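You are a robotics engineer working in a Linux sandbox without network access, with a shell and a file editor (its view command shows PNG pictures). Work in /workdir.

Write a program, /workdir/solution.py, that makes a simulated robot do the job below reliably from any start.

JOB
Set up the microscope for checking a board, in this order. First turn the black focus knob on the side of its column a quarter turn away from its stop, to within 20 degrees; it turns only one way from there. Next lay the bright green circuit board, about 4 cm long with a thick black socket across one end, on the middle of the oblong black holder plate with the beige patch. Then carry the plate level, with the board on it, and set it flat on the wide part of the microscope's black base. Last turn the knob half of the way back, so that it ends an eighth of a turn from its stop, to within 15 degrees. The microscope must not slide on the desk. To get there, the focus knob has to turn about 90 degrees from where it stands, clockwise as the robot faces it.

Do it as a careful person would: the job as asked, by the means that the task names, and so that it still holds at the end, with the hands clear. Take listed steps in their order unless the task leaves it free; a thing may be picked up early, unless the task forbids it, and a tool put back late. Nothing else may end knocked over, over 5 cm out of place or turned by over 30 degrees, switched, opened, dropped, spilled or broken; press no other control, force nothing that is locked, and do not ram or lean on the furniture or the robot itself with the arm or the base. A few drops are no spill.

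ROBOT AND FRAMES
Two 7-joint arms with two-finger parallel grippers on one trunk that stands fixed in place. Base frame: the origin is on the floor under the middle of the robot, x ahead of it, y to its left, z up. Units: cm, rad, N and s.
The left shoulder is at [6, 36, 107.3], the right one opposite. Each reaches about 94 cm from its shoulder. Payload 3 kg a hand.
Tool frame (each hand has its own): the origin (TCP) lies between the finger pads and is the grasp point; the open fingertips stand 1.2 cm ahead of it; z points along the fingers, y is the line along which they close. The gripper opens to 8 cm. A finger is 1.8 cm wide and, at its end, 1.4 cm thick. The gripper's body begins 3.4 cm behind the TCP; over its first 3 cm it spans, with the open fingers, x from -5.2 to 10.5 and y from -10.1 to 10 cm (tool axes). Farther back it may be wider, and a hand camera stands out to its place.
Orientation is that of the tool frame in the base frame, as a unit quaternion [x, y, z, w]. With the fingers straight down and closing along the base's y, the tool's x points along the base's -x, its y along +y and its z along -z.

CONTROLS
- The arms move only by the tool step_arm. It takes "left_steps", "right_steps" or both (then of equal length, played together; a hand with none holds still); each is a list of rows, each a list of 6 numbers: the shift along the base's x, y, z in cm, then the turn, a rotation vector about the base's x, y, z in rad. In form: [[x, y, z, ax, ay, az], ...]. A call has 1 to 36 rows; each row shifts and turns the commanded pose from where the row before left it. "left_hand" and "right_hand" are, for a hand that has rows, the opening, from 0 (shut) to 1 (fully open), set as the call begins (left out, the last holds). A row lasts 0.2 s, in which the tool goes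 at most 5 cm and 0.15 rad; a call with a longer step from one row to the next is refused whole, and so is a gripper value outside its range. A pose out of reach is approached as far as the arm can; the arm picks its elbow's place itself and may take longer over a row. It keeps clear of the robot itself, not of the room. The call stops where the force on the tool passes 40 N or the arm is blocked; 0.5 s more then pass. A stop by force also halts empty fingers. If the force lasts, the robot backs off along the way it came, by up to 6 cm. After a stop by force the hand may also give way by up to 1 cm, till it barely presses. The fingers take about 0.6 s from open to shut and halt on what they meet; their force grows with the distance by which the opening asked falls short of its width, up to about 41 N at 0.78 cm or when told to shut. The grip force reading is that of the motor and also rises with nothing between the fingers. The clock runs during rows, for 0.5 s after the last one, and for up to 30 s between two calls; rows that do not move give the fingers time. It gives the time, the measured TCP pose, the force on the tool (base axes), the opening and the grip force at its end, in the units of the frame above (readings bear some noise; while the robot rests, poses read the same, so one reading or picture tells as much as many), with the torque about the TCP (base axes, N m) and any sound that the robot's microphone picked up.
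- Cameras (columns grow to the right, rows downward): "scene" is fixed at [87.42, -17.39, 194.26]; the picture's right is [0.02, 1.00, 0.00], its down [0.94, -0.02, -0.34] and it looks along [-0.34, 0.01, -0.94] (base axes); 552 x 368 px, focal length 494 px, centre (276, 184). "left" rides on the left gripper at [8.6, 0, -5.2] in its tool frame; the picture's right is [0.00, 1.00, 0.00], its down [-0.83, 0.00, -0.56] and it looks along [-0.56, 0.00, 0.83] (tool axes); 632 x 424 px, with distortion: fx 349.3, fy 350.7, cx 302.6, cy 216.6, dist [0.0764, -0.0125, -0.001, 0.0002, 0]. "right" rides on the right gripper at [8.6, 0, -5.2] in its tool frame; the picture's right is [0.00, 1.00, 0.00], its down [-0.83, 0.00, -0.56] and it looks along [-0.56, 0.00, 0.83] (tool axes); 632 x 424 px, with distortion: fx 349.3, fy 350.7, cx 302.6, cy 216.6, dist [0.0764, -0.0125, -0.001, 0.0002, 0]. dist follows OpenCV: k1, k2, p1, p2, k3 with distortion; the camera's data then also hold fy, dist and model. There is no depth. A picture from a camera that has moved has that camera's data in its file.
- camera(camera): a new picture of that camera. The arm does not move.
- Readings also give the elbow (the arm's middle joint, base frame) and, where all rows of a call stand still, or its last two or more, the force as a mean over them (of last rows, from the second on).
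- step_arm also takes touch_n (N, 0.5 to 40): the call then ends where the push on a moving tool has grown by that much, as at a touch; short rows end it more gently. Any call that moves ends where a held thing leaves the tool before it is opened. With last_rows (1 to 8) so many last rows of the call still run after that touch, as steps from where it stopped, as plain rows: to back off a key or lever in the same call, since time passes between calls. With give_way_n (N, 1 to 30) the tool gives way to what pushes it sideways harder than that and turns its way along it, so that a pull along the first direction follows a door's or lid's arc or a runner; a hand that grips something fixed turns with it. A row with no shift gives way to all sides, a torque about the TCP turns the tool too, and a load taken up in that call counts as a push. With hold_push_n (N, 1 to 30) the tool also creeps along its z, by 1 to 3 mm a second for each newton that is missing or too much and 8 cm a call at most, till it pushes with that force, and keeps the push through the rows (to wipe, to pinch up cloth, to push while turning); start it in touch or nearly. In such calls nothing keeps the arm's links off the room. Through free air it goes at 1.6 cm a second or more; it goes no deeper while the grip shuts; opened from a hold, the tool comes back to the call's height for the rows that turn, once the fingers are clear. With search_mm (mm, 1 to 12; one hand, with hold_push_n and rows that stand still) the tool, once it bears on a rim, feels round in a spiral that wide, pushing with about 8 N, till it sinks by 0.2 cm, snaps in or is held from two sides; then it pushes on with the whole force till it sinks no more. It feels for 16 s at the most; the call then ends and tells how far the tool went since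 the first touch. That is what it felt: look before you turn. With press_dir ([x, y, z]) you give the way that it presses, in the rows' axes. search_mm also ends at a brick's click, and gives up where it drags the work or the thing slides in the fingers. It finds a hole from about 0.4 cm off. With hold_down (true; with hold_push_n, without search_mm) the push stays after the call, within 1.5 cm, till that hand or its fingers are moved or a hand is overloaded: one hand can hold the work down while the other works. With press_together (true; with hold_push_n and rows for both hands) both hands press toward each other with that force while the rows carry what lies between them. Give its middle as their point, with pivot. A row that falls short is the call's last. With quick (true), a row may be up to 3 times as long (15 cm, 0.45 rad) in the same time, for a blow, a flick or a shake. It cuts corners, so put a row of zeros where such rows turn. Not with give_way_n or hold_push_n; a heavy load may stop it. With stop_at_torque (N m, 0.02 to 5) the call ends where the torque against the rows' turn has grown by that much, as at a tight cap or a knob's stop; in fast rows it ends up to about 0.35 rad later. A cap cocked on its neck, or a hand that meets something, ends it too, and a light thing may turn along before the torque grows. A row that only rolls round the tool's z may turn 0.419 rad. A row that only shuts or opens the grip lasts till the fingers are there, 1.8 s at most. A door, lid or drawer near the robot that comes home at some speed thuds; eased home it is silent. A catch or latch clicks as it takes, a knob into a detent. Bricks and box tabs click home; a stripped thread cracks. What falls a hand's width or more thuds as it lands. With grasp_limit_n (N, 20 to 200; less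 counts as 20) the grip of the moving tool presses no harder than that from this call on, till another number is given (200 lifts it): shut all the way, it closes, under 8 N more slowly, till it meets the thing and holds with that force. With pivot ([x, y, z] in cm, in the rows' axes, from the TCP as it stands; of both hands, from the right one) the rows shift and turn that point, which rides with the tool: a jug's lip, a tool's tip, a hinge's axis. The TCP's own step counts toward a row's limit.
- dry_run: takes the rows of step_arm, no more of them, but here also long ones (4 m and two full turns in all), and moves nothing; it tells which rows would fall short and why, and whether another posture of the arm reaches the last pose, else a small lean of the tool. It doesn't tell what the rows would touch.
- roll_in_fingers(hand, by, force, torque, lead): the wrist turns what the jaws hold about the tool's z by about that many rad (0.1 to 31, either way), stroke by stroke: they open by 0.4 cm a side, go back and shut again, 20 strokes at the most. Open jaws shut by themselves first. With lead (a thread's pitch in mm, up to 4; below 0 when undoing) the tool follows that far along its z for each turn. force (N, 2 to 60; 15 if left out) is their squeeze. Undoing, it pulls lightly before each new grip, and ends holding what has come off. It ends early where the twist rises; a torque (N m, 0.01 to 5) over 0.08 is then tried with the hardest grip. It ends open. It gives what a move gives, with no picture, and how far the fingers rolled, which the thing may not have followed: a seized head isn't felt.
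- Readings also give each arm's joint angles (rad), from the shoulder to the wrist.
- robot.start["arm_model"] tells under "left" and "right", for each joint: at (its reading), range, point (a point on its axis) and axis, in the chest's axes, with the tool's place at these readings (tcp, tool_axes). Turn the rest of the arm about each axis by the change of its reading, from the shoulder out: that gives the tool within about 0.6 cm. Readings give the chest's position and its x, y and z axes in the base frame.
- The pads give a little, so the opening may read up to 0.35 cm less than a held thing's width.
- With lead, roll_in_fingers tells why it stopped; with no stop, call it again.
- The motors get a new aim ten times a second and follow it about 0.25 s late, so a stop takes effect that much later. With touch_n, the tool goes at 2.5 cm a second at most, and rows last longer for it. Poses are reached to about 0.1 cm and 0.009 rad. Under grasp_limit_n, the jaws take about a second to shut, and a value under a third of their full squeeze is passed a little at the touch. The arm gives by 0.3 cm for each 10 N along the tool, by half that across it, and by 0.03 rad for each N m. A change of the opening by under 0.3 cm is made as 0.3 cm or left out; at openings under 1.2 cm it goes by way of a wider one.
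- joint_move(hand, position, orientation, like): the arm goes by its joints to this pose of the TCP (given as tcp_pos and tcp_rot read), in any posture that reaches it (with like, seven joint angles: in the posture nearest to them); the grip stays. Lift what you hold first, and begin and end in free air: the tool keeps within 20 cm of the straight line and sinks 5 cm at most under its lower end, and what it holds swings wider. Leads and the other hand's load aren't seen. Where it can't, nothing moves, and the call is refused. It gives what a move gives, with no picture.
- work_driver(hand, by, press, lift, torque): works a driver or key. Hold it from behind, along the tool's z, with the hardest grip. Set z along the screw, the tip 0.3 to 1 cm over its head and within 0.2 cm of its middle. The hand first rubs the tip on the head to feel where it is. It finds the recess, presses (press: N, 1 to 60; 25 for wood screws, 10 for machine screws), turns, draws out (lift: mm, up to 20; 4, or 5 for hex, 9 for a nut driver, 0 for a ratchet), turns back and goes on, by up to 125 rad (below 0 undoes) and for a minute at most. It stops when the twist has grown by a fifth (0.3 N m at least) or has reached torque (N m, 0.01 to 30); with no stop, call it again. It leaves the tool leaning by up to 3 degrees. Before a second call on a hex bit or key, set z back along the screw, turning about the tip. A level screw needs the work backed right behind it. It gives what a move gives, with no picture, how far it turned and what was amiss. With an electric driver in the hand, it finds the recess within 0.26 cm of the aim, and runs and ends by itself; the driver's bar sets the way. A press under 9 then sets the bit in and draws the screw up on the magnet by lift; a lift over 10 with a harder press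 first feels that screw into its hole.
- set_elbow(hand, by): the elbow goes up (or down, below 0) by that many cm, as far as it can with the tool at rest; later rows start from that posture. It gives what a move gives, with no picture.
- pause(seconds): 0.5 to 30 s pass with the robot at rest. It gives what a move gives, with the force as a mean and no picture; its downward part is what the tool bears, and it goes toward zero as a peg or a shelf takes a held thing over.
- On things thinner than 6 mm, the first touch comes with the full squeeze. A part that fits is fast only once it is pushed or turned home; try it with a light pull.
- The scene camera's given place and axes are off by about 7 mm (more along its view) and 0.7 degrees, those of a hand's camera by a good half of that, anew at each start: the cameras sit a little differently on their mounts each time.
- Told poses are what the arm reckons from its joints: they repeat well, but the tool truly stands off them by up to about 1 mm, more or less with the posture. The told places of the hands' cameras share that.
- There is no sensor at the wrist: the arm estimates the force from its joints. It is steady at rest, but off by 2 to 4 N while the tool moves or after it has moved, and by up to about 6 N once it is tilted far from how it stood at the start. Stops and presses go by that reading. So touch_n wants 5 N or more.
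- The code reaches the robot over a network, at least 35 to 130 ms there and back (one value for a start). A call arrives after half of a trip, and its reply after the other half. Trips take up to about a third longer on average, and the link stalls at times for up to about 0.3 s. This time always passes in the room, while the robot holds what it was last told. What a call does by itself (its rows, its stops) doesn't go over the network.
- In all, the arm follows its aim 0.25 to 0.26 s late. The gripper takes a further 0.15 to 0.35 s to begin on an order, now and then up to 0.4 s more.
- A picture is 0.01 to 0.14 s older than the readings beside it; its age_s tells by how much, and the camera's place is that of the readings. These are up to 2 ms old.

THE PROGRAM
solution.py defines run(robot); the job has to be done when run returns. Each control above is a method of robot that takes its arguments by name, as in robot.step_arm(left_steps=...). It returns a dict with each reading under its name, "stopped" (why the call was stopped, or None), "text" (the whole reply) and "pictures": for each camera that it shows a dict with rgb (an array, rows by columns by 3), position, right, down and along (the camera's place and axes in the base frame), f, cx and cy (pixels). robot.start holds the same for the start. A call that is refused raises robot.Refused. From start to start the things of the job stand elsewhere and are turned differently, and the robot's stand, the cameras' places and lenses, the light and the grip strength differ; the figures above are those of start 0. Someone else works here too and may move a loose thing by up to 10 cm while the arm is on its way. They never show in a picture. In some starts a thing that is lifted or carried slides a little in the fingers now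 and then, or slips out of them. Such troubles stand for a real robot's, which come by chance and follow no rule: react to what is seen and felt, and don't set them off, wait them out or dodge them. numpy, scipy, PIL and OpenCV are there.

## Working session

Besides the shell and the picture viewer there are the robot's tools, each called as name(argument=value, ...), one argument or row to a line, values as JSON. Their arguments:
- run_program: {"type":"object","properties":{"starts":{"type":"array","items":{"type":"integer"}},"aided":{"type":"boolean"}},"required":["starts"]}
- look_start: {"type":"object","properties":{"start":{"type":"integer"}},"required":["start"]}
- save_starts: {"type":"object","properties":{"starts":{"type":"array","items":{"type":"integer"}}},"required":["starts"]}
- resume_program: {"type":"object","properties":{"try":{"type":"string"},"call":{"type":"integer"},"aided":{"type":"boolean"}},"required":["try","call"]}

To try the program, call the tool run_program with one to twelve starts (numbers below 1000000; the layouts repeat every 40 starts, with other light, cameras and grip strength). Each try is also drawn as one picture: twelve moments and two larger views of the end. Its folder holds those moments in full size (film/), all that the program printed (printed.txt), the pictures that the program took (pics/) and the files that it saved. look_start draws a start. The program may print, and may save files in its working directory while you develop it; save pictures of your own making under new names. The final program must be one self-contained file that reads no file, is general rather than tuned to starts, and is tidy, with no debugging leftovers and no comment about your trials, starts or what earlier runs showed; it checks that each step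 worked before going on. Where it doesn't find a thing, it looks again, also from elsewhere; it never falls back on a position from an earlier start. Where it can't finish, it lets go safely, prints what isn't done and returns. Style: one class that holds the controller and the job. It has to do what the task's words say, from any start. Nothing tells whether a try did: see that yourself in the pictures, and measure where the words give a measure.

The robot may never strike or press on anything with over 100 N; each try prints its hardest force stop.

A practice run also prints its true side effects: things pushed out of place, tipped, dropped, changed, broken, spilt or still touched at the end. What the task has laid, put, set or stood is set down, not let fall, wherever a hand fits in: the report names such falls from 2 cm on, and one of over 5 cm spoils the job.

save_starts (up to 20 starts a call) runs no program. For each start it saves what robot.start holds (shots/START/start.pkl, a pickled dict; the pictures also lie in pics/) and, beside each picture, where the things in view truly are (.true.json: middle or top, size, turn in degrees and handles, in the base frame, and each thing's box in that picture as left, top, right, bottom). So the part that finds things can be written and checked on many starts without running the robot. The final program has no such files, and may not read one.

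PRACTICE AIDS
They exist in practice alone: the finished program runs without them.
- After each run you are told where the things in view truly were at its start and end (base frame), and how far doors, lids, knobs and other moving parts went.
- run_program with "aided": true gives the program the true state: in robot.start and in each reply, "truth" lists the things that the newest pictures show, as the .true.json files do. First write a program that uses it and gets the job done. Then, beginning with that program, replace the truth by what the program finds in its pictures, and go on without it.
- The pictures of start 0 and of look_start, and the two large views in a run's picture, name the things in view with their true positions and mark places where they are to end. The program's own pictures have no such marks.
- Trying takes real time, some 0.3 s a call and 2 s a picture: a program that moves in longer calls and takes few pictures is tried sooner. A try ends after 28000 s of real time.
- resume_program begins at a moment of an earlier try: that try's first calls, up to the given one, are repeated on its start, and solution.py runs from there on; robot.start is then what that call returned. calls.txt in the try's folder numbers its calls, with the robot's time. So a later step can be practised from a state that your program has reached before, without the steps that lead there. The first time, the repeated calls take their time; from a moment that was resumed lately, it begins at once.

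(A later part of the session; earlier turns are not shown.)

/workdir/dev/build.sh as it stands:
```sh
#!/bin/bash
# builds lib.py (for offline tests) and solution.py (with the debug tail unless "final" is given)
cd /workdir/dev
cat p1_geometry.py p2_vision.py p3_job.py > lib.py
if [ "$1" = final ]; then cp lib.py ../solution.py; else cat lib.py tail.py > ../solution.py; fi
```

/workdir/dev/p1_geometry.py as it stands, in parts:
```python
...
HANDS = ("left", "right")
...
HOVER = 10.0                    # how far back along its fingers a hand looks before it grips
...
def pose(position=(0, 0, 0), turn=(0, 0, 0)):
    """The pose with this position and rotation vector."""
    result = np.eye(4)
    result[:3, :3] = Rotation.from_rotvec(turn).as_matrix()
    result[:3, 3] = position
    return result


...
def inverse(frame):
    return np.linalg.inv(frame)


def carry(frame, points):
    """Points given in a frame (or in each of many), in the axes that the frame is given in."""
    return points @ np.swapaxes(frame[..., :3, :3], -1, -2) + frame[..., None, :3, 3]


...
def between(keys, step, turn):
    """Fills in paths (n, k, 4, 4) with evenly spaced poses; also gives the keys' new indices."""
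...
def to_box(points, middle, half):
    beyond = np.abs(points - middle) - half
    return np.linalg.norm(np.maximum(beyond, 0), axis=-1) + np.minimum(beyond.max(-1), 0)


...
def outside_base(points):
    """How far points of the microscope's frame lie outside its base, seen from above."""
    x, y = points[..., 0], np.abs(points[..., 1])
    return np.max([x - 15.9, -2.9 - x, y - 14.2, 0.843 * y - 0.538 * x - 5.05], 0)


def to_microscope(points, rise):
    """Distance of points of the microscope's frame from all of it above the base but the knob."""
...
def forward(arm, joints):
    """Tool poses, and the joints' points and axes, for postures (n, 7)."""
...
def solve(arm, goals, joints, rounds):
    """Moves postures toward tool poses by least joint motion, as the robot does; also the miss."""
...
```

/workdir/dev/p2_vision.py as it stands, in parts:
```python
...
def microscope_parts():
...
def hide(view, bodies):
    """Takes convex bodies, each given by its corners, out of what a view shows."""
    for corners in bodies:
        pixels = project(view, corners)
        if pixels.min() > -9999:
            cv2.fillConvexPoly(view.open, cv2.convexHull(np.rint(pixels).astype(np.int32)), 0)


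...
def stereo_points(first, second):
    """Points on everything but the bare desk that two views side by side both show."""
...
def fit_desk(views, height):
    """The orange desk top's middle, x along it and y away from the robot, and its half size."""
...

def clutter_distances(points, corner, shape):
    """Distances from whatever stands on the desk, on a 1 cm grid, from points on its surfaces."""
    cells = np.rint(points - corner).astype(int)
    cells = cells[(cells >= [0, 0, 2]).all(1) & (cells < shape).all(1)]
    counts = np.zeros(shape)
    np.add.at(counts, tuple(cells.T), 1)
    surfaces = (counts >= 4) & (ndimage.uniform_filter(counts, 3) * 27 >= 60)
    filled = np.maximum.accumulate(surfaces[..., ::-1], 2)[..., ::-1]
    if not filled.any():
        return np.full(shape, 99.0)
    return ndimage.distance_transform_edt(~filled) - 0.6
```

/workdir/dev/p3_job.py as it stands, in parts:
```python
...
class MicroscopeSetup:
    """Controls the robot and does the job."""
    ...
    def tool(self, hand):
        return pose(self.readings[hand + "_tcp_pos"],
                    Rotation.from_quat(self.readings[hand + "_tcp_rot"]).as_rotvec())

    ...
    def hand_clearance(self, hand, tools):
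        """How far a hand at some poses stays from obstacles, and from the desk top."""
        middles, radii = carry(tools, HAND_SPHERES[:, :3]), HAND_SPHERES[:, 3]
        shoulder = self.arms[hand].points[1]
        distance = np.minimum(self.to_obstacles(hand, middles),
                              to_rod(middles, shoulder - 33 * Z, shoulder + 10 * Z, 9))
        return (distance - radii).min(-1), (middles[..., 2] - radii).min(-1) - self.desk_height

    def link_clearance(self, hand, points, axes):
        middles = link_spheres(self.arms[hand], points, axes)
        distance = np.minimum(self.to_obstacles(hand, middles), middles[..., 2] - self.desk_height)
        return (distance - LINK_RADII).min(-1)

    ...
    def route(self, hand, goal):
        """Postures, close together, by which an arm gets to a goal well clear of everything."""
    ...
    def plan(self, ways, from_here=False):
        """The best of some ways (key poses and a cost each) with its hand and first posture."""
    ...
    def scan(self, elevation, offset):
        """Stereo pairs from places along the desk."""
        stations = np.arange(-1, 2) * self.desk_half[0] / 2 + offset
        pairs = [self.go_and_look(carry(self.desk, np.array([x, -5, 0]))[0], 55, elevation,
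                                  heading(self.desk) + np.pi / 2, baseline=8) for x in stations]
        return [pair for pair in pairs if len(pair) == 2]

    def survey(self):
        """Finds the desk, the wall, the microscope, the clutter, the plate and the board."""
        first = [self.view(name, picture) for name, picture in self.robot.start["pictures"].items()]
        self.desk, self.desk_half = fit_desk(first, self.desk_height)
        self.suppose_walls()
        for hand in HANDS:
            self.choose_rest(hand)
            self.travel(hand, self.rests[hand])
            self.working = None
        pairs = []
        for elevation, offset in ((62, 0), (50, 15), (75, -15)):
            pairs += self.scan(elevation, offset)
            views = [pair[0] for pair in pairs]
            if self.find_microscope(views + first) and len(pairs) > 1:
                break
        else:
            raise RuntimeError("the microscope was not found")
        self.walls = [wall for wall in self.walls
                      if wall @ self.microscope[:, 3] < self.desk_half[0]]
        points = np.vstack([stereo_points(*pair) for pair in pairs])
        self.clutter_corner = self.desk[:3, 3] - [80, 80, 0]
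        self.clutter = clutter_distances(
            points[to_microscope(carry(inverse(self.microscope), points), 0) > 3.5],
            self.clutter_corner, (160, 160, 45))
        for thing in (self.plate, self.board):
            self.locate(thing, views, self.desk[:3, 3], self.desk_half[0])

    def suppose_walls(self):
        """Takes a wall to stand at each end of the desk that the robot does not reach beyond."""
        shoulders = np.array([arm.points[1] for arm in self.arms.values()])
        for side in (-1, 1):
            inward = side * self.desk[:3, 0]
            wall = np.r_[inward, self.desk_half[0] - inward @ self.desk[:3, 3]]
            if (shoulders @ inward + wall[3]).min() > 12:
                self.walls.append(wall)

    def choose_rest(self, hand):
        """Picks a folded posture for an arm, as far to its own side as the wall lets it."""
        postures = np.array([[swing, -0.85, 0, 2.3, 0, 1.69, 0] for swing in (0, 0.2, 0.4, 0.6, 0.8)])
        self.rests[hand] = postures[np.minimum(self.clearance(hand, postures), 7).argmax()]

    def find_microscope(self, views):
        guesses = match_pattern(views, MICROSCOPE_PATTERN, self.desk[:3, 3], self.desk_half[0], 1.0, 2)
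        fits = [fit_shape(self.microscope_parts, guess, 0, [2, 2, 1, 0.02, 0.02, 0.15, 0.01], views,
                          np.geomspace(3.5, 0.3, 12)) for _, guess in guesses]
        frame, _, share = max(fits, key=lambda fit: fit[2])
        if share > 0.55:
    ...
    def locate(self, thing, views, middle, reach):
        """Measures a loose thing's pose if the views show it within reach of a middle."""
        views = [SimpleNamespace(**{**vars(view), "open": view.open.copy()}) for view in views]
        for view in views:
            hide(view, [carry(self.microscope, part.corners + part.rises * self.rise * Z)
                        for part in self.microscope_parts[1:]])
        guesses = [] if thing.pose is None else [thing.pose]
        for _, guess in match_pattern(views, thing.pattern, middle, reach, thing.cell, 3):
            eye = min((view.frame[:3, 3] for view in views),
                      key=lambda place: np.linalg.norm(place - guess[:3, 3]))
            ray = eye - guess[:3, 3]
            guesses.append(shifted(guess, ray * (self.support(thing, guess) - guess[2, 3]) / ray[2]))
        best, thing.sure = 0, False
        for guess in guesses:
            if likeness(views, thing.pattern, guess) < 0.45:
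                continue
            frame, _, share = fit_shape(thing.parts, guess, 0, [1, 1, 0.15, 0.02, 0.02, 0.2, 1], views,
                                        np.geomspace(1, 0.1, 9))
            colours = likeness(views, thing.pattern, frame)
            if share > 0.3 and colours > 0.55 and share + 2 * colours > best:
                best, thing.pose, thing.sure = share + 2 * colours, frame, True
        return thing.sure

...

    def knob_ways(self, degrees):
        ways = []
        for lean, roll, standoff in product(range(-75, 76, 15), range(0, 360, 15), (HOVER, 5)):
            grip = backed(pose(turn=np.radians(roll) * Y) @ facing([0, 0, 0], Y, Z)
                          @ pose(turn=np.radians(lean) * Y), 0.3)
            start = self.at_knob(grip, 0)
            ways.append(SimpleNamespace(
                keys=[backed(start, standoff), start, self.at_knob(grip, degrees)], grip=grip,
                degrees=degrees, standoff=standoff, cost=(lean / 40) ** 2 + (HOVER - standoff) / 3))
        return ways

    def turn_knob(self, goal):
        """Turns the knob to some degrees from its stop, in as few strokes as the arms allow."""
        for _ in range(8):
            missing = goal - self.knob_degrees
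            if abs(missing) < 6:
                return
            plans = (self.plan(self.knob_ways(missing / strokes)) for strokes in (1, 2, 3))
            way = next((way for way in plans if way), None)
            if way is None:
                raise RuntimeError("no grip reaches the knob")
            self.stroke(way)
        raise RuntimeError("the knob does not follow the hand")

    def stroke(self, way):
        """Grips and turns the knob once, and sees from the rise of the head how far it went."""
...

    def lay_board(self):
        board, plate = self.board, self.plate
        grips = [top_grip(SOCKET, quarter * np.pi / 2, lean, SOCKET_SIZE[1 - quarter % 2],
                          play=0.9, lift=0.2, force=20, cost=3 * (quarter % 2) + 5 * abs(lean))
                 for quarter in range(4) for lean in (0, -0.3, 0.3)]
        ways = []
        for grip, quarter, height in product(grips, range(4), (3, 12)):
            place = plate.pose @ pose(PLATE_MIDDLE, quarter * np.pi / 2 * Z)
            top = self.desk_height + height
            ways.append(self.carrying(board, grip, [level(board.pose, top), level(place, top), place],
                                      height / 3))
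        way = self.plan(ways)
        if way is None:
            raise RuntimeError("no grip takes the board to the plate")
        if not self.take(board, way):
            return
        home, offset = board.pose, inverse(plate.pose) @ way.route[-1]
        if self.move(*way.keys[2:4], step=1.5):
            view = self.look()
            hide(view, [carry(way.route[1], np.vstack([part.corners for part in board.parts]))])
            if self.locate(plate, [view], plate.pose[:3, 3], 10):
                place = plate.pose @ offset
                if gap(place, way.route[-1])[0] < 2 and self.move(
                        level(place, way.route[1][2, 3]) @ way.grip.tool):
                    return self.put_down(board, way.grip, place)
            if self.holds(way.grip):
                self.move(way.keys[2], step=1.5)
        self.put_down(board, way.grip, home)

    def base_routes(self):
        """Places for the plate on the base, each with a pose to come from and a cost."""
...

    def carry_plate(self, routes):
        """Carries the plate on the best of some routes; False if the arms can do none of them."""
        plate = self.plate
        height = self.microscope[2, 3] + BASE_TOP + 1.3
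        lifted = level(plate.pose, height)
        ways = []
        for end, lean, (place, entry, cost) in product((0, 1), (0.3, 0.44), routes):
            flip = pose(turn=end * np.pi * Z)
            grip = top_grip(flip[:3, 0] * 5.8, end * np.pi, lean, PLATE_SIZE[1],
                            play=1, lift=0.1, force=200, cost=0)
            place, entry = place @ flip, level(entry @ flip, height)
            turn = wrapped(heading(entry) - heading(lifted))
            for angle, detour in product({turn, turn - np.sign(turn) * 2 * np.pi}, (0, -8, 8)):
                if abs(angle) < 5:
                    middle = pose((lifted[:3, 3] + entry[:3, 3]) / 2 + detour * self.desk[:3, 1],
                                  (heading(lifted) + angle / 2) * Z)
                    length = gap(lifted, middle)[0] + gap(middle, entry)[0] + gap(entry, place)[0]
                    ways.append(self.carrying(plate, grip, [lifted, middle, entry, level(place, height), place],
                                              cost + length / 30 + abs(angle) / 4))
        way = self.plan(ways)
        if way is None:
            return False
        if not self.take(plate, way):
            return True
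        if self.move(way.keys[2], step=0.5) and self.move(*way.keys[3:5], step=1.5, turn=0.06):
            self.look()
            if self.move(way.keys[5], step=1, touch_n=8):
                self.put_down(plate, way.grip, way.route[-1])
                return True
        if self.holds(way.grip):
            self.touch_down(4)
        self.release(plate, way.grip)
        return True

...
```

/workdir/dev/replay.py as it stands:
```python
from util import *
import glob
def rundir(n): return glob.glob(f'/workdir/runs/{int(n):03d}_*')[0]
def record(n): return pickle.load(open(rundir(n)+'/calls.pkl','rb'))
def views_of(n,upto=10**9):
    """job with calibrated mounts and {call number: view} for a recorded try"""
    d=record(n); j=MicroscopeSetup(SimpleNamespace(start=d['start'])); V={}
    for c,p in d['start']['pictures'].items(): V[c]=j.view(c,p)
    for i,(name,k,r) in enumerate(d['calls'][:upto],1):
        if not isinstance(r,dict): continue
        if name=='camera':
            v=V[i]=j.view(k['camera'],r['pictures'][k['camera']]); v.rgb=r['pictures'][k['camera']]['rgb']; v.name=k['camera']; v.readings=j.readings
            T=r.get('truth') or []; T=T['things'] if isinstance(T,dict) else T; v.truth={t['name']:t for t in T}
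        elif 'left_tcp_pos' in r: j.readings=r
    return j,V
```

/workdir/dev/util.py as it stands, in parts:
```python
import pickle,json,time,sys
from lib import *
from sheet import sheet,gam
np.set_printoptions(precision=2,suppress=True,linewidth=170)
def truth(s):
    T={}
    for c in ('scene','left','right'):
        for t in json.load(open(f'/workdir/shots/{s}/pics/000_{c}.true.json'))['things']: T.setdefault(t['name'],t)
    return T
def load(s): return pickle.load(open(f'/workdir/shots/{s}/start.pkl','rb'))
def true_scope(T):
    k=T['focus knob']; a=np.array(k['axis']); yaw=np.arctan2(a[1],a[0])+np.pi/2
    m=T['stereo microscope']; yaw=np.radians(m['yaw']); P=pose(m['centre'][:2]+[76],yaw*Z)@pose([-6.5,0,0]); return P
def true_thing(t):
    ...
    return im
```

View /workdir/pics/v.png

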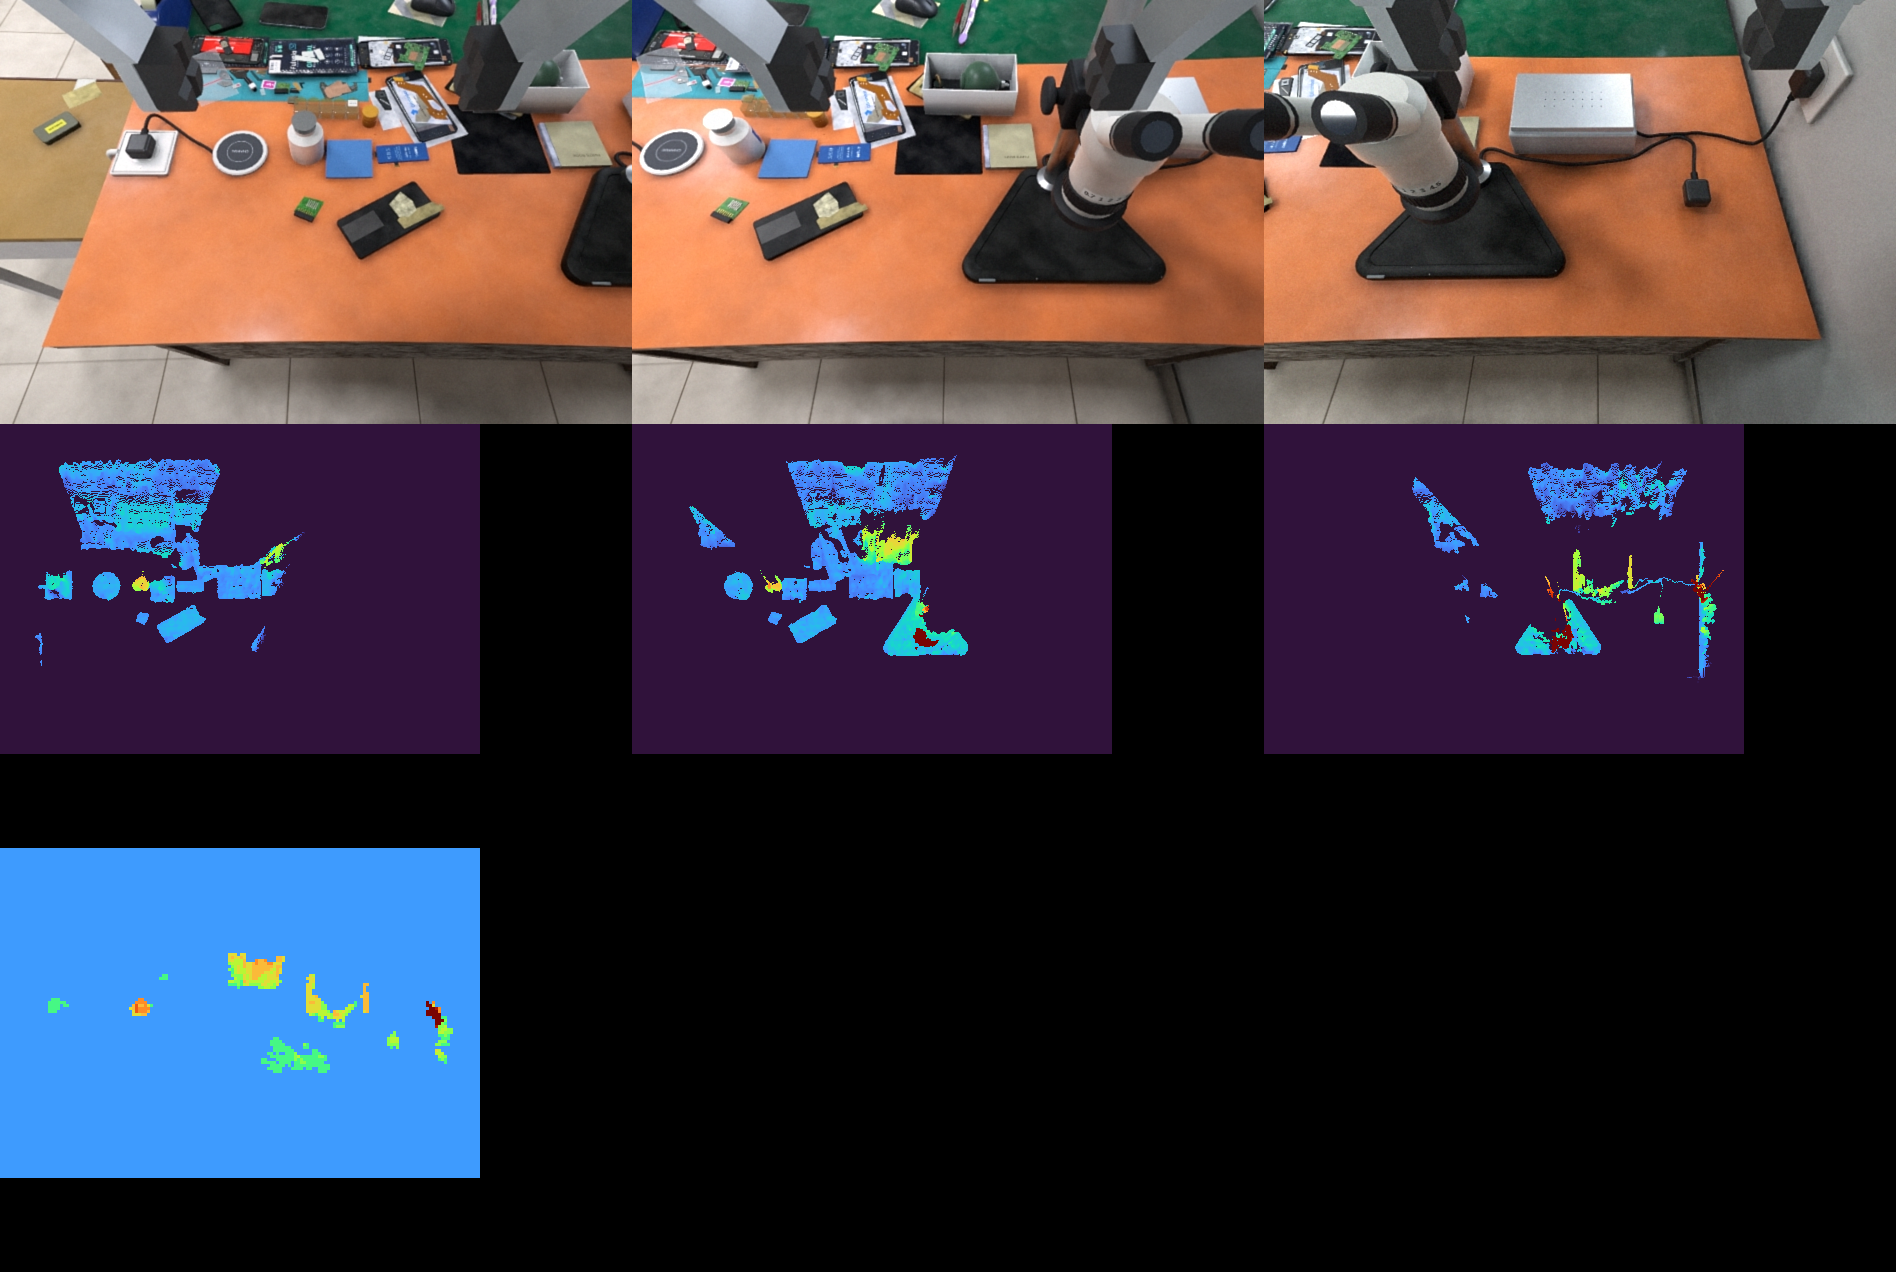

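```bash
cd /workdir/dev && python - <<'EOF'
s=open('p3_job.py').read()
s=s.replace('''        points = np.vstack([stereo_points(*pair) for pair in pairs])
        self.clutter_corner = self.desk[:3, 3] - [80, 80, 0]
        self.clutter = clutter_distances(
            points[to_microscope(carry(inverse(self.microscope), points), 0) > 3.5],
            self.clutter_corner, (160, 160, 45))
        for thing in (self.plate, self.board):
            self.locate(thing, views, self.desk[:3, 3], self.desk_half[0])
''','''        for thing in (self.plate, self.board):
            self.locate(thing, views, self.desk[:3, 3], self.desk_half[0])
        self.map_clutter(np.vstack([stereo_points(*map(self.without_microscope, pair))
                                    for pair in pairs]))

    def map_clutter(self, points):
        """Keeps those stereo points that stand up from the desk and belong to no known thing."""
        local = carry(inverse(self.microscope), points)
        strange = (to_microscope(local, 0) > 3.5) & (outside_base(local) > 1.5)
        for thing in (self.plate, self.board):
            if thing.sure:
                strange &= to_box(carry(inverse(thing.pose), points), 0, [*thing.half, 3]) > 1
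        self.clutter_corner = np.r_[self.desk[:2, 3] - 80, self.desk_height]
        self.clutter = clutter_distances(points[strange] - self.clutter_corner, (160, 160, 45))

    def without_microscope(self, view):
        """A copy of a view in which the microscope hides what lies behind it, but for its base."""
        view = SimpleNamespace(**{**vars(view), "open": view.open.copy()})
        hide(view, [carry(self.microscope, part.corners + part.rises * self.rise * Z)
                    for part in self.microscope_parts[1:]])
        return view
''')
s=s.replace('''        views = [SimpleNamespace(**{**vars(view), "open": view.open.copy()}) for view in views]
        for view in views:
            hide(view, [carry(self.microscope, part.corners + part.rises * self.rise * Z)
                        for part in self.microscope_parts[1:]])
''','''        views = [self.without_microscope(view) for view in views]
''')
s=s.replace("np.array([x, -5, 0]))[0], 55,","np.array([x, -1, 0]))[0], 58,")
s=s.replace('''    def lay_board(self):
        board, plate = self.board, self.plate
        grips''','''    def board_ways(self):
        board, plate = self.board, self.plate
        grips''')
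s=s.replace('''                                      height / 3))
        way = self.plan(ways)
''','''                                      height / 3))
        return ways

    def lay_board(self):
        board, plate = self.board, self.plate
        way = self.plan(self.board_ways())
''')
s=s.replace('''    def carry_plate(self, routes):
        """Carries the plate on the best of some routes; False if the arms can do none of them."""
''','''    def plate_ways(self, routes):
''')
s=s.replace('''                                              cost + length / 30 + abs(angle) / 4))
        way = self.plan(ways)
''','''                                              cost + length / 30 + abs(angle) / 4))
        return ways

    def carry_plate(self, routes):
        """Carries the plate on the best of some routes; False if the arms can do none of them."""
        plate = self.plate
        way = self.plan(self.plate_ways(routes))
''')
open('p3_job.py','w').write(s)
s=open('p2_vision.py').read()
s=s.replace('''def clutter_distances(points, corner, shape):''','''def clutter_distances(points, shape):''')
s=s.replace('''    cells = np.rint(points - corner).astype(int)
    cells = cells[(cells >= [0, 0, 2]).all(1) & (cells < shape).all(1)]
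''','''    cells = np.rint(points[points[:, 2] > 1.8]).astype(int)
    cells = cells[(cells >= 0).all(1) & (cells < shape).all(1)]
''')
open('p2_vision.py','w').write(s)
EOF
./build.sh
cat > mkworld.py <<'EOF'
from replay import *
j,V=views_of(9,30); ks=[k for k in V if isinstance(k,int)][:6]; pairs=[(V[a],V[b]) for a,b in zip(ks[::2],ks[1::2])]
j.desk,j.desk_half=fit_desk([V[c] for c in('scene','left','right')],76); j.find_microscope([p[0] for p in pairs])
pts=np.vstack([stereo_points(*map(j.without_microscope,p)) for p in pairs]); L=carry(inverse(j.microscope),pts)
pts=pts[(to_microscope(L,0)>3.5)&(outside_base(L)>1.5)&(pts[:,2]>77.7)]
pts=carry(inverse(j.desk@pose([j.desk_half[0],-j.desk_half[1],0])),pts); D={}
for s in range(40):
    d=load(s); k=MicroscopeSetup(SimpleNamespace(start=d)); D[s]=fit_desk([k.view(n,p) for n,p in d['pictures'].items()],76)
pickle.dump((pts,D),open('world.pkl','wb'))
EOF
python mkworld.py
cat > t4.py <<'EOF'
from util import *
pts,D=pickle.load(open('world.pkl','rb'))
def world(s):
    d=load(s); T=truth(s); j=MicroscopeSetup(SimpleNamespace(start=d)); j.readings=dict(d); j.desk,j.desk_half=D[s]; j.suppose_walls()
    for h in HANDS:
        j.choose_rest(h); j.route(h,j.rests[h]); j.readings[h+'_joint angles']=j.rests[h]
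    j.microscope=true_scope(T); j.walls=[w for w in j.walls if w@j.microscope[:,3]<j.desk_half[0]]
    j.plate.pose=true_thing(T['black board holder']); j.board.pose=true_thing(T['green test board'])
    j.map_clutter(carry(j.desk@pose([j.desk_half[0],-j.desk_half[1],0]),pts)); return j
def go(j,w):
    if j.working not in(None,w.hand):
        j.route(j.working,j.rests[j.working]); j.readings[j.working+'_joint angles']=j.rests[j.working]
    j.working=w.hand; r=j.route(w.hand,w.posture); 
    path=between(np.array([w.keys]),3,.15)[0][0]; q=w.posture[None]; Q=[]
    for P in path: q=solve(j.arms[w.hand],P[None],q,6)[0]; Q.append(q[0])
    Q=np.array(Q); a=j.arms[w.hand]; j.readings[w.hand+'_joint angles']=w.posture if hasattr(w,'degrees') else Q[-1]
    return f"{w.hand[0]} c{w.cost:.1f} seg{len(r)} h{j.hand_clearance(w.hand,path)[0].min():.1f} l{j.link_clearance(w.hand,*forward(a,Q)[1:]).min():.0f} m{np.minimum(Q-a.low,a.high-Q).min():.2f} q4 {Q[:,3].min():.2f}"
def knob(j,deg):
    for n in (1,2,3):
        w=j.plan(j.knob_ways(deg/n))
        if w: return f"K/{n} {go(j,w)} lean{np.degrees(np.arcsin(w.grip[1,0])):.0f} so{w.standoff:.0f}"
    return 'K NONE'
if __name__=='__main__':
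  for s in eval(sys.argv[1]):
    t=time.time(); o=[]
    try:
        j=world(s); o.append(f"rest{j.rests['right'][0]}"); o.append(knob(j,90)); j.rise=1.5
        w=j.plan(j.board_ways()); o.append('B '+(go(j,w)+f' w{w.grip.width} g{w.grip.cost:.1f}' if w else 'NONE'))
        w=j.plan(j.plate_ways(j.base_routes())); 
        if w:
            e=(inverse(j.microscope)@w.route[2])[:2,3]; p=(inverse(j.microscope)@w.route[-1])[1,3]
        o.append('P '+(go(j,w)+f' t{np.degrees(np.arccos(-w.grip.tool[2,2])):.0f} e{e[0]:.0f},{e[1]:.0f} s{p:.1f}' if w else 'NONE'))
        o.append(knob(j,-45))
    except RuntimeError as e: o.append(str(e))
    print(s,' | '.join(o),f'{time.time()-t:.0f}s',flush=True)
EOF
export OMP_NUM_THREADS=1 OPENBLAS_NUM_THREADS=1; (python t4.py "range(0,20)" > o1.txt 2>&1 &  python t4.py "range(20,40)" > o2.txt 2>&1; wait); cat o1.txt o2.txt
```

```text
0 rest0.0 | K/2 r c8.3 seg5 h1.0 l5 m0.71 q4 0.92 lean75 so10 | B l c6.7 seg3 h2.6 l14 m0.86 q4 1.66 w0.85 g4.5 | P r c8.9 seg6 h0.8 l6 m0.41 q4 2.22 t25 e24,2 s1.6 | K/2 r c11.1 seg10 h0.5 l5 m0.89 q4 1.03 lean75 so5 3s
1 rest0.0 | K/2 r c2.6 seg6 h2.0 l8 m0.58 q4 1.04 lean-30 so10 | B l c1.8 seg3 h13.5 l15 m1.05 q4 1.91 w3.12 g0.0 | P l c5.6 seg3 h2.2 l6 m0.41 q4 1.05 t25 e11,-22 s-1.6 | K/1 r c3.1 seg7 h2.0 l9 m0.52 q4 1.07 lean-30 so10 2s
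2 rest0.0 | K/1 r c4.8 seg5 h2.7 l8 m0.25 q4 0.73 lean15 so10 | B r c3.2 seg4 h3.7 l12 m0.60 q4 1.38 w3.12 g1.5 | P r c4.7 seg5 h2.2 l10 m0.47 q4 1.29 t25 e11,-22 s-1.6 | K/1 r c2.1 seg9 h2.0 l9 m0.50 q4 1.12 lean-30 so10 2s
3 rest0.0 | K/1 l c1.8 seg4 h2.7 l13 m0.62 q4 1.01 lean15 so10 | B l c1.7 seg5 h11.9 l15 m0.78 q4 1.69 w3.12 g0.0 | P l c4.3 seg2 h2.2 l7 m0.64 q4 1.47 t25 e11,-22 s-1.6 | K/1 l c1.1 seg3 h2.7 l13 m0.66 q4 1.12 lean15 so10 2s
4 rest0.0 | K/1 l c0.7 seg5 h3.1 l16 m0.58 q4 2.43 lean0 so10 | B l c3.7 seg3 h13.2 l18 m0.26 q4 2.64 w3.12 g1.5 | P l c7.6 seg7 h2.2 l11 m0.20 q4 2.10 t25 e11,-22 s-1.6 | K/1 l c0.8 seg9 h3.1 l16 m0.57 q4 2.44 lean0 so10 3s
5 rest0.0 | K/1 r c3.3 seg2 h2.1 l11 m0.62 q4 1.98 lean30 so5 | B l c3.2 seg2 h11.8 l15 m0.84 q4 1.59 w3.12 g0.0 | P l c8.0 seg2 h0.8 l6 m0.57 q4 1.14 t25 e11,22 s1.6 | K/1 r c3.7 seg5 h2.0 l7 m0.89 q4 1.50 lean-30 so5 2s
6 rest0.0 | K/1 l c0.7 seg4 h3.1 l16 m0.74 q4 1.84 lean0 so10 | B r c2.8 seg3 h4.0 l8 m0.66 q4 1.80 w3.12 g0.0 | P l c5.0 seg5 h2.2 l7 m0.56 q4 1.74 t25 e11,-22 s-1.6 | K/1 l c0.5 seg3 h3.1 l16 m0.80 q4 1.85 lean0 so10 3s
7 rest0.4 | K/1 l c1.9 seg3 h1.9 l10 m0.69 q4 1.02 lean30 so10 | B l c2.0 seg8 h4.0 l8 m0.36 q4 2.62 w3.12 g0.0 | P l c8.9 seg7 h0.8 l10 m0.27 q4 2.07 t25 e19,17 s1.6 | K/1 l c1.9 seg6 h2.0 l9 m0.80 q4 1.02 lean30 so10 2s
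8 rest0.4 | K/1 l c1.8 seg3 h1.9 l9 m0.64 q4 1.11 lean30 so10 | B l c2.0 seg7 h6.1 l13 m0.32 q4 2.30 w3.12 g0.0 | P l c8.1 seg6 h0.8 l11 m0.45 q4 2.08 t25 e11,22 s1.6 | K/1 l c1.9 seg10 h2.0 l10 m0.85 q4 1.08 lean30 so10 2s
9 rest0.0 | K/1 r c1.8 seg3 h1.9 l7 m0.57 q4 2.28 lean30 so10 | B l c1.9 seg3 h8.6 l16 m0.91 q4 1.64 w3.12 g0.0 | P NONE | K/1 r c2.2 seg3 h2.0 l8 m0.57 q4 2.13 lean30 so10 1s
10 rest0.0 | K/1 l c2.7 seg4 h2.7 l13 m0.53 q4 0.85 lean15 so10 | B l c2.4 seg4 h4.8 l15 m0.62 q4 1.10 w3.12 g0.0 | P l c4.3 seg2 h2.2 l7 m0.56 q4 1.28 t25 e11,-22 s-1.6 | K/1 l c1.4 seg3 h2.7 l13 m0.59 q4 0.96 lean15 so10 1s
11 rest0.0 | K/1 r c6.3 seg3 h1.4 l4 m0.30 q4 1.93 lean-45 so5 | B r c1.8 seg8 h7.2 l9 m0.70 q4 1.23 w3.12 g0.0 | P l c9.1 seg5 h0.8 l6 m0.69 q4 1.93 t25 e11,22 s1.6 | K/1 r c5.6 seg3 h1.4 l6 m0.78 q4 2.04 lean-45 so5 3s
12 rest0.0 | K/1 l c1.2 seg4 h2.7 l13 m0.71 q4 1.18 lean15 so10 | B l c2.2 seg5 h5.6 l9 m0.56 q4 1.15 w3.12 g0.0 | P l c4.9 seg5 h2.2 l6 m0.60 q4 1.17 t25 e11,-22 s-1.6 | K/1 l c0.8 seg3 h2.7 l13 m0.75 q4 1.25 lean15 so10 2s
13 rest0.0 | K/2 r c5.1 seg5 h2.0 l9 m0.26 q4 0.66 lean-30 so10 | B l c2.1 seg3 h7.5 l16 m0.59 q4 2.04 w3.12 g0.0 | P r c7.9 seg4 h2.2 l10 m0.38 q4 0.94 t25 e11,-22 s-1.6 | K/1 r c5.1 seg9 h2.0 l9 m0.26 q4 0.66 lean-30 so10 3s
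14 rest0.0 | K/1 l c2.7 seg4 h2.7 l13 m0.52 q4 0.85 lean15 so10 | B l c1.8 seg5 h2.3 l15 m0.84 q4 1.49 w3.12 g0.0 | P l c6.7 seg4 h1.1 l9 m0.48 q4 1.17 t17 e11,-22 s-1.6 | K/1 l c1.5 seg4 h2.7 l13 m0.59 q4 0.96 lean15 so10 2s
15 rest0.0 | K/1 l c0.8 seg4 h3.1 l16 m0.65 q4 1.40 lean0 so10 | B l c3.1 seg4 h1.4 l15 m0.80 q4 1.44 w3.12 g0.0 | P l c7.0 seg2 h2.2 l9 m0.75 q4 1.53 t25 e11,-22 s-1.6 | K/1 l c0.6 seg3 h3.1 l16 m0.61 q4 1.42 lean0 so10 2s
16 rest0.0 | K/1 l c2.7 seg4 h2.7 l13 m0.52 q4 0.85 lean15 so10 | B l c1.4 seg5 h6.1 l15 m0.51 q4 1.70 w3.12 g0.0 | P l c4.5 seg2 h2.2 l7 m0.67 q4 1.28 t25 e11,-22 s-1.6 | K/1 l c1.4 seg3 h2.7 l13 m0.58 q4 0.95 lean15 so10 2s
17 rest0.0 | K/1 l c1.1 seg4 h2.7 l13 m0.60 q4 1.18 lean15 so10 | B l c2.1 seg5 h5.6 l10 m0.65 q4 1.16 w3.12 g0.0 | P l c3.8 seg2 h2.2 l7 m0.78 q4 1.49 t25 e11,-22 s-1.6 | K/1 l c0.8 seg3 h2.7 l14 m0.72 q4 1.22 lean15 so10 2s
18 rest0.0 | K/2 r c2.6 seg6 h2.0 l8 m0.57 q4 1.04 lean-30 so10 | B l c1.9 seg3 h6.0 l16 m0.94 q4 1.71 w3.12 g0.0 | P l c5.5 seg3 h2.2 l8 m0.57 q4 1.02 t25 e11,-22 s-1.6 | K/1 r c3.1 seg7 h2.0 l9 m0.54 q4 1.06 lean-30 so10 3s
19 rest0.0 | K/1 l c1.1 seg4 h2.7 l16 m0.57 q4 1.01 lean-15 so10 | B l c1.4 seg4 h5.5 l16 m0.91 q4 1.72 w3.12 g0.0 | P l c5.2 seg1 h2.2 l12 m0.49 q4 1.00 t25 e11,-22 s-1.6 | K/1 l c0.9 seg6 h3.1 l16 m0.44 q4 0.98 lean0 so10 2s
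20 rest0.2 | K/1 l c0.7 seg5 h3.1 l16 m0.54 q4 2.33 lean0 so10 | B l c4.0 seg6 h6.2 l16 m0.21 q4 2.49 w3.12 g0.0 | P l c6.0 seg7 h2.2 l12 m0.29 q4 1.89 t25 e11,-22 s-1.6 | K/1 l c0.7 seg6 h3.1 l16 m0.68 q4 2.33 lean0 so10 2s
21 rest0.0 | K/1 r c1.0 seg5 h2.7 l9 m0.78 q4 1.24 lean15 so10 | B r c1.6 seg3 h11.0 l11 m0.47 q4 1.32 w3.12 g0.0 | P l c4.9 seg4 h2.2 l7 m0.76 q4 1.40 t25 e11,-22 s-1.6 | K/1 l c0.8 seg3 h2.7 l14 m0.70 q4 1.20 lean15 so10 3s
22 rest0.0 | K/1 r c0.7 seg4 h3.1 l16 m0.58 q4 2.06 lean0 so10 | B l c2.7 seg3 h19.5 l16 m0.95 q4 1.70 w3.12 g0.0 | P r c12.5 seg3 h2.2 l11 m0.35 q4 1.22 t25 e11,-22 s-1.6 | K/1 r c0.6 seg3 h3.1 l16 m0.56 q4 2.07 lean0 so10 2s
23 rest0.0 | K/2 r c5.1 seg5 h2.0 l9 m0.26 q4 0.65 lean-30 so10 | B r c1.4 seg4 h12.4 l16 m0.94 q4 1.71 w3.12 g0.0 | P r c6.4 seg7 h2.2 l11 m0.40 q4 0.94 t25 e19,-17 s-1.6 | K/1 r c4.9 seg10 h2.0 l10 m0.23 q4 0.68 lean-30 so10 3s
24 rest0.0 | K/1 l c1.8 seg4 h2.7 l13 m0.60 q4 0.98 lean15 so10 | B l c1.4 seg4 h5.8 l12 m0.88 q4 1.58 w3.12 g0.0 | P l c4.1 seg3 h2.2 l7 m0.49 q4 1.36 t25 e11,-22 s-1.6 | K/1 l c1.0 seg3 h2.7 l13 m0.64 q4 1.07 lean15 so10 2s
25 rest0.0 | K/1 l c1.4 seg4 h2.7 l13 m0.68 q4 1.13 lean15 so10 | B l c1.4 seg4 h10.7 l16 m0.78 q4 2.14 w3.12 g0.0 | P l c4.6 seg4 h2.2 l9 m0.59 q4 1.55 t25 e19,-17 s-1.6 | K/1 l c0.9 seg4 h2.7 l13 m0.69 q4 1.22 lean15 so10 2s
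26 rest0.0 | K/1 r c2.4 seg4 h3.1 l6 m0.47 q4 2.51 lean0 so5 | B l c2.0 seg3 h19.7 l16 m0.38 q4 2.35 w3.12 g0.0 | P l c8.6 seg5 h0.8 l7 m0.56 q4 1.26 t25 e11,22 s1.6 | K/1 r c2.3 seg4 h1.9 l9 m0.48 q4 2.31 lean-30 so10 2s
27 rest0.0 | K/1 l c0.7 seg4 h3.1 l16 m0.64 q4 1.62 lean0 so10 | B l c1.6 seg4 h5.9 l16 m0.62 q4 2.17 w3.12 g0.0 | P l c4.9 seg6 h2.2 l7 m0.73 q4 1.38 t25 e11,-22 s-1.6 | K/1 l c0.5 seg3 h3.1 l16 m0.86 q4 1.63 lean0 so10 2s
28 rest0.0 | K/1 l c0.7 seg4 h3.1 l16 m0.63 q4 1.53 lean0 so10 | B l c1.5 seg4 h4.3 l16 m0.67 q4 2.22 w3.12 g0.0 | P l c4.6 seg5 h2.2 l6 m0.47 q4 1.75 t25 e11,-22 s-1.6 | K/1 l c0.5 seg3 h3.1 l16 m0.83 q4 1.54 lean0 so10 2s
29 rest0.0 | K/2 r c2.3 seg6 h2.0 l9 m0.47 q4 0.94 lean-30 so10 | B r c1.5 seg4 h4.3 l15 m0.78 q4 1.50 w3.12 g0.0 | P r c5.3 seg6 h2.2 l10 m0.48 q4 1.15 t25 e11,-22 s-1.6 | K/1 r c2.4 seg8 h2.0 l9 m0.44 q4 0.95 lean-30 so10 2s
30 rest0.0 | K/1 l c2.7 seg4 h2.7 l13 m0.53 q4 0.85 lean15 so10 | B l c1.5 seg5 h6.8 l12 m0.79 q4 1.40 w3.12 g0.0 | P l c4.6 seg4 h2.2 l10 m0.50 q4 1.26 t25 e11,-22 s-1.6 | K/1 l c1.5 seg4 h2.7 l13 m0.58 q4 0.96 lean15 so10 2s
31 rest0.0 | K/1 l c0.7 seg5 h3.1 l16 m0.73 q4 2.08 lean0 so10 | B l c2.7 seg5 h6.5 l15 m0.24 q4 2.72 w3.12 g0.0 | P l c5.0 seg5 h2.2 l6 m0.38 q4 2.16 t25 e11,-22 s-1.6 | K/1 l c0.6 seg3 h3.1 l16 m0.85 q4 2.08 lean0 so10 2s
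32 rest0.0 | K/1 l c0.8 seg4 h3.1 l16 m0.62 q4 1.25 lean0 so10 | B l c1.5 seg4 h11.1 l16 m0.76 q4 1.34 w3.12 g0.0 | P l c6.7 seg4 h2.2 l10 m0.43 q4 1.36 t25 e11,-22 s-1.6 | K/1 l c0.7 seg5 h3.1 l16 m0.70 q4 1.26 lean0 so10 2s
33 rest0.0 | K/1 r c0.7 seg5 h3.1 l13 m0.82 q4 1.36 lean0 so10 | B l c1.8 seg3 h6.2 l16 m0.89 q4 1.79 w3.12 g0.0 | P l c5.5 seg2 h2.2 l9 m0.47 q4 1.21 t25 e11,-22 s-1.6 | K/1 l c0.7 seg3 h3.1 l16 m0.65 q4 1.02 lean0 so10 2s
34 rest0.0 | K/1 r c0.7 seg4 h3.1 l12 m0.88 q4 1.89 lean0 so10 | B l c2.9 seg3 h9.9 l16 m0.25 q4 2.64 w3.12 g0.0 | P l c5.4 seg5 h2.2 l6 m0.27 q4 2.03 t25 e11,-22 s-1.6 | K/1 l c0.7 seg5 h3.1 l16 m0.44 q4 2.06 lean0 so10 3s
35 rest0.0 | K/1 l c3.3 seg5 h2.7 l13 m0.34 q4 0.80 lean15 so10 | B l c1.5 seg5 h8.4 l14 m0.89 q4 1.60 w3.12 g0.0 | P l c4.1 seg2 h2.2 l7 m0.66 q4 1.23 t25 e11,-22 s-1.6 | K/1 l c1.7 seg3 h2.7 l13 m0.56 q4 0.92 lean15 so10 2s
36 rest0.0 | K/2 r c4.2 seg6 h1.5 l4 m0.60 q4 1.24 lean-45 so10 | B l c1.9 seg3 h9.1 l16 m0.78 q4 1.37 w3.12 g0.0 | P l c6.7 seg4 h2.2 l7 m0.44 q4 0.84 t25 e11,-22 s-1.6 | K/1 r c4.7 seg6 h1.5 l5 m0.58 q4 1.12 lean-45 so10 2s
37 rest0.0 | K/1 l c1.4 seg4 h2.7 l13 m0.66 q4 1.08 lean15 so10 | B l c1.4 seg4 h14.5 l16 m0.88 q4 2.05 w3.12 g0.0 | P l c5.9 seg2 h2.2 l10 m0.24 q4 1.42 t25 e11,-22 s-1.6 | K/1 l c0.9 seg4 h2.7 l13 m0.69 q4 1.15 lean15 so10 2s
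38 rest0.0 | K/1 l c0.7 seg4 h3.1 l16 m0.80 q4 1.48 lean0 so10 | B l c1.7 seg4 h6.1 l15 m0.67 q4 2.33 w3.12 g0.0 | P l c4.8 seg3 h2.2 l7 m0.83 q4 1.54 t25 e11,-22 s-1.6 | K/1 l c0.5 seg3 h3.1 l16 m0.90 q4 1.48 lean0 so10 2s
39 rest0.0 | K/1 l c1.4 seg4 h2.7 l13 m0.50 q4 1.06 lean15 so10 | B l c2.2 seg4 h2.1 l15 m0.82 q4 1.62 w3.12 g0.0 | P l c4.3 seg2 h2.2 l7 m0.73 q4 1.37 t25 e19,-17 s-1.6 | K/1 l c0.9 seg3 h2.7 l13 m0.69 q4 1.12 lean15 so10 2s
```

```bash
cd /workdir/dev && python - <<'EOF'
s=open('p3_job.py').read()
s=s.replace('''    def knob_ways(self, degrees):
        ways = []
''','''    def knob_ways(self, missing, strokes):
        """Ways to make the first of some equal strokes."""
        ways, degrees = [], missing / strokes
''')
s=s.replace('''degrees=degrees, standoff=standoff, cost=(lean / 40) ** 2 + (HOVER - standoff) / 3))''','''degrees=degrees, standoff=standoff,
                cost=(lean / 40) ** 2 + (HOVER - standoff) / 4 + 1.2 * (strokes - 1)))''')
s=s.replace('''            plans = (self.plan(self.knob_ways(missing / strokes)) for strokes in (1, 2, 3))
            way = next((way for way in plans if way), None)
            if way is None:
                raise RuntimeError("no grip reaches the knob")
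            self.stroke(way)
''','''            plans = [self.plan(self.knob_ways(missing, strokes)) for strokes in (1, 2, 3)
                     if strokes == 1 or abs(missing) / strokes > 20]
            if not any(plans):
                raise RuntimeError("no grip reaches the knob")
            self.stroke(min(filter(None, plans), key=lambda way: way.cost))
''')
open('p3_job.py','w').write(s)
s=open('t4.py').read()
s=s.replace('''    for n in (1,2,3):
        w=j.plan(j.knob_ways(deg/n))
        if w: return''','''    W=[(j.plan(j.knob_ways(deg,n)),n) for n in (1,2,3) if n==1 or abs(deg)/n>20]
    for w,n in sorted([x for x in W if x[0]],key=lambda x:x[0].cost):
        if w: return''')
open('t4.py','w').write(s)
EOF
./build.sh
cat > short.sh <<'EOF'
#!/bin/bash
# compact log of a try
f=$(ls -d /workdir/runs/$(printf %03d $1)_*); echo "== $f"
grep -v "^route\|^    fit\|n=84\|n=528\|^  \[[0-9]*\] pic.*" $f/log.txt | sed 's/the force on the tool changed.*/touch/; s/np.float64//g; s/ first \[.*\] x \[[^]]*\]//' | cut -c1-${2:-210}
EOF
chmod +x short.sh
```

```text
(no output)
```

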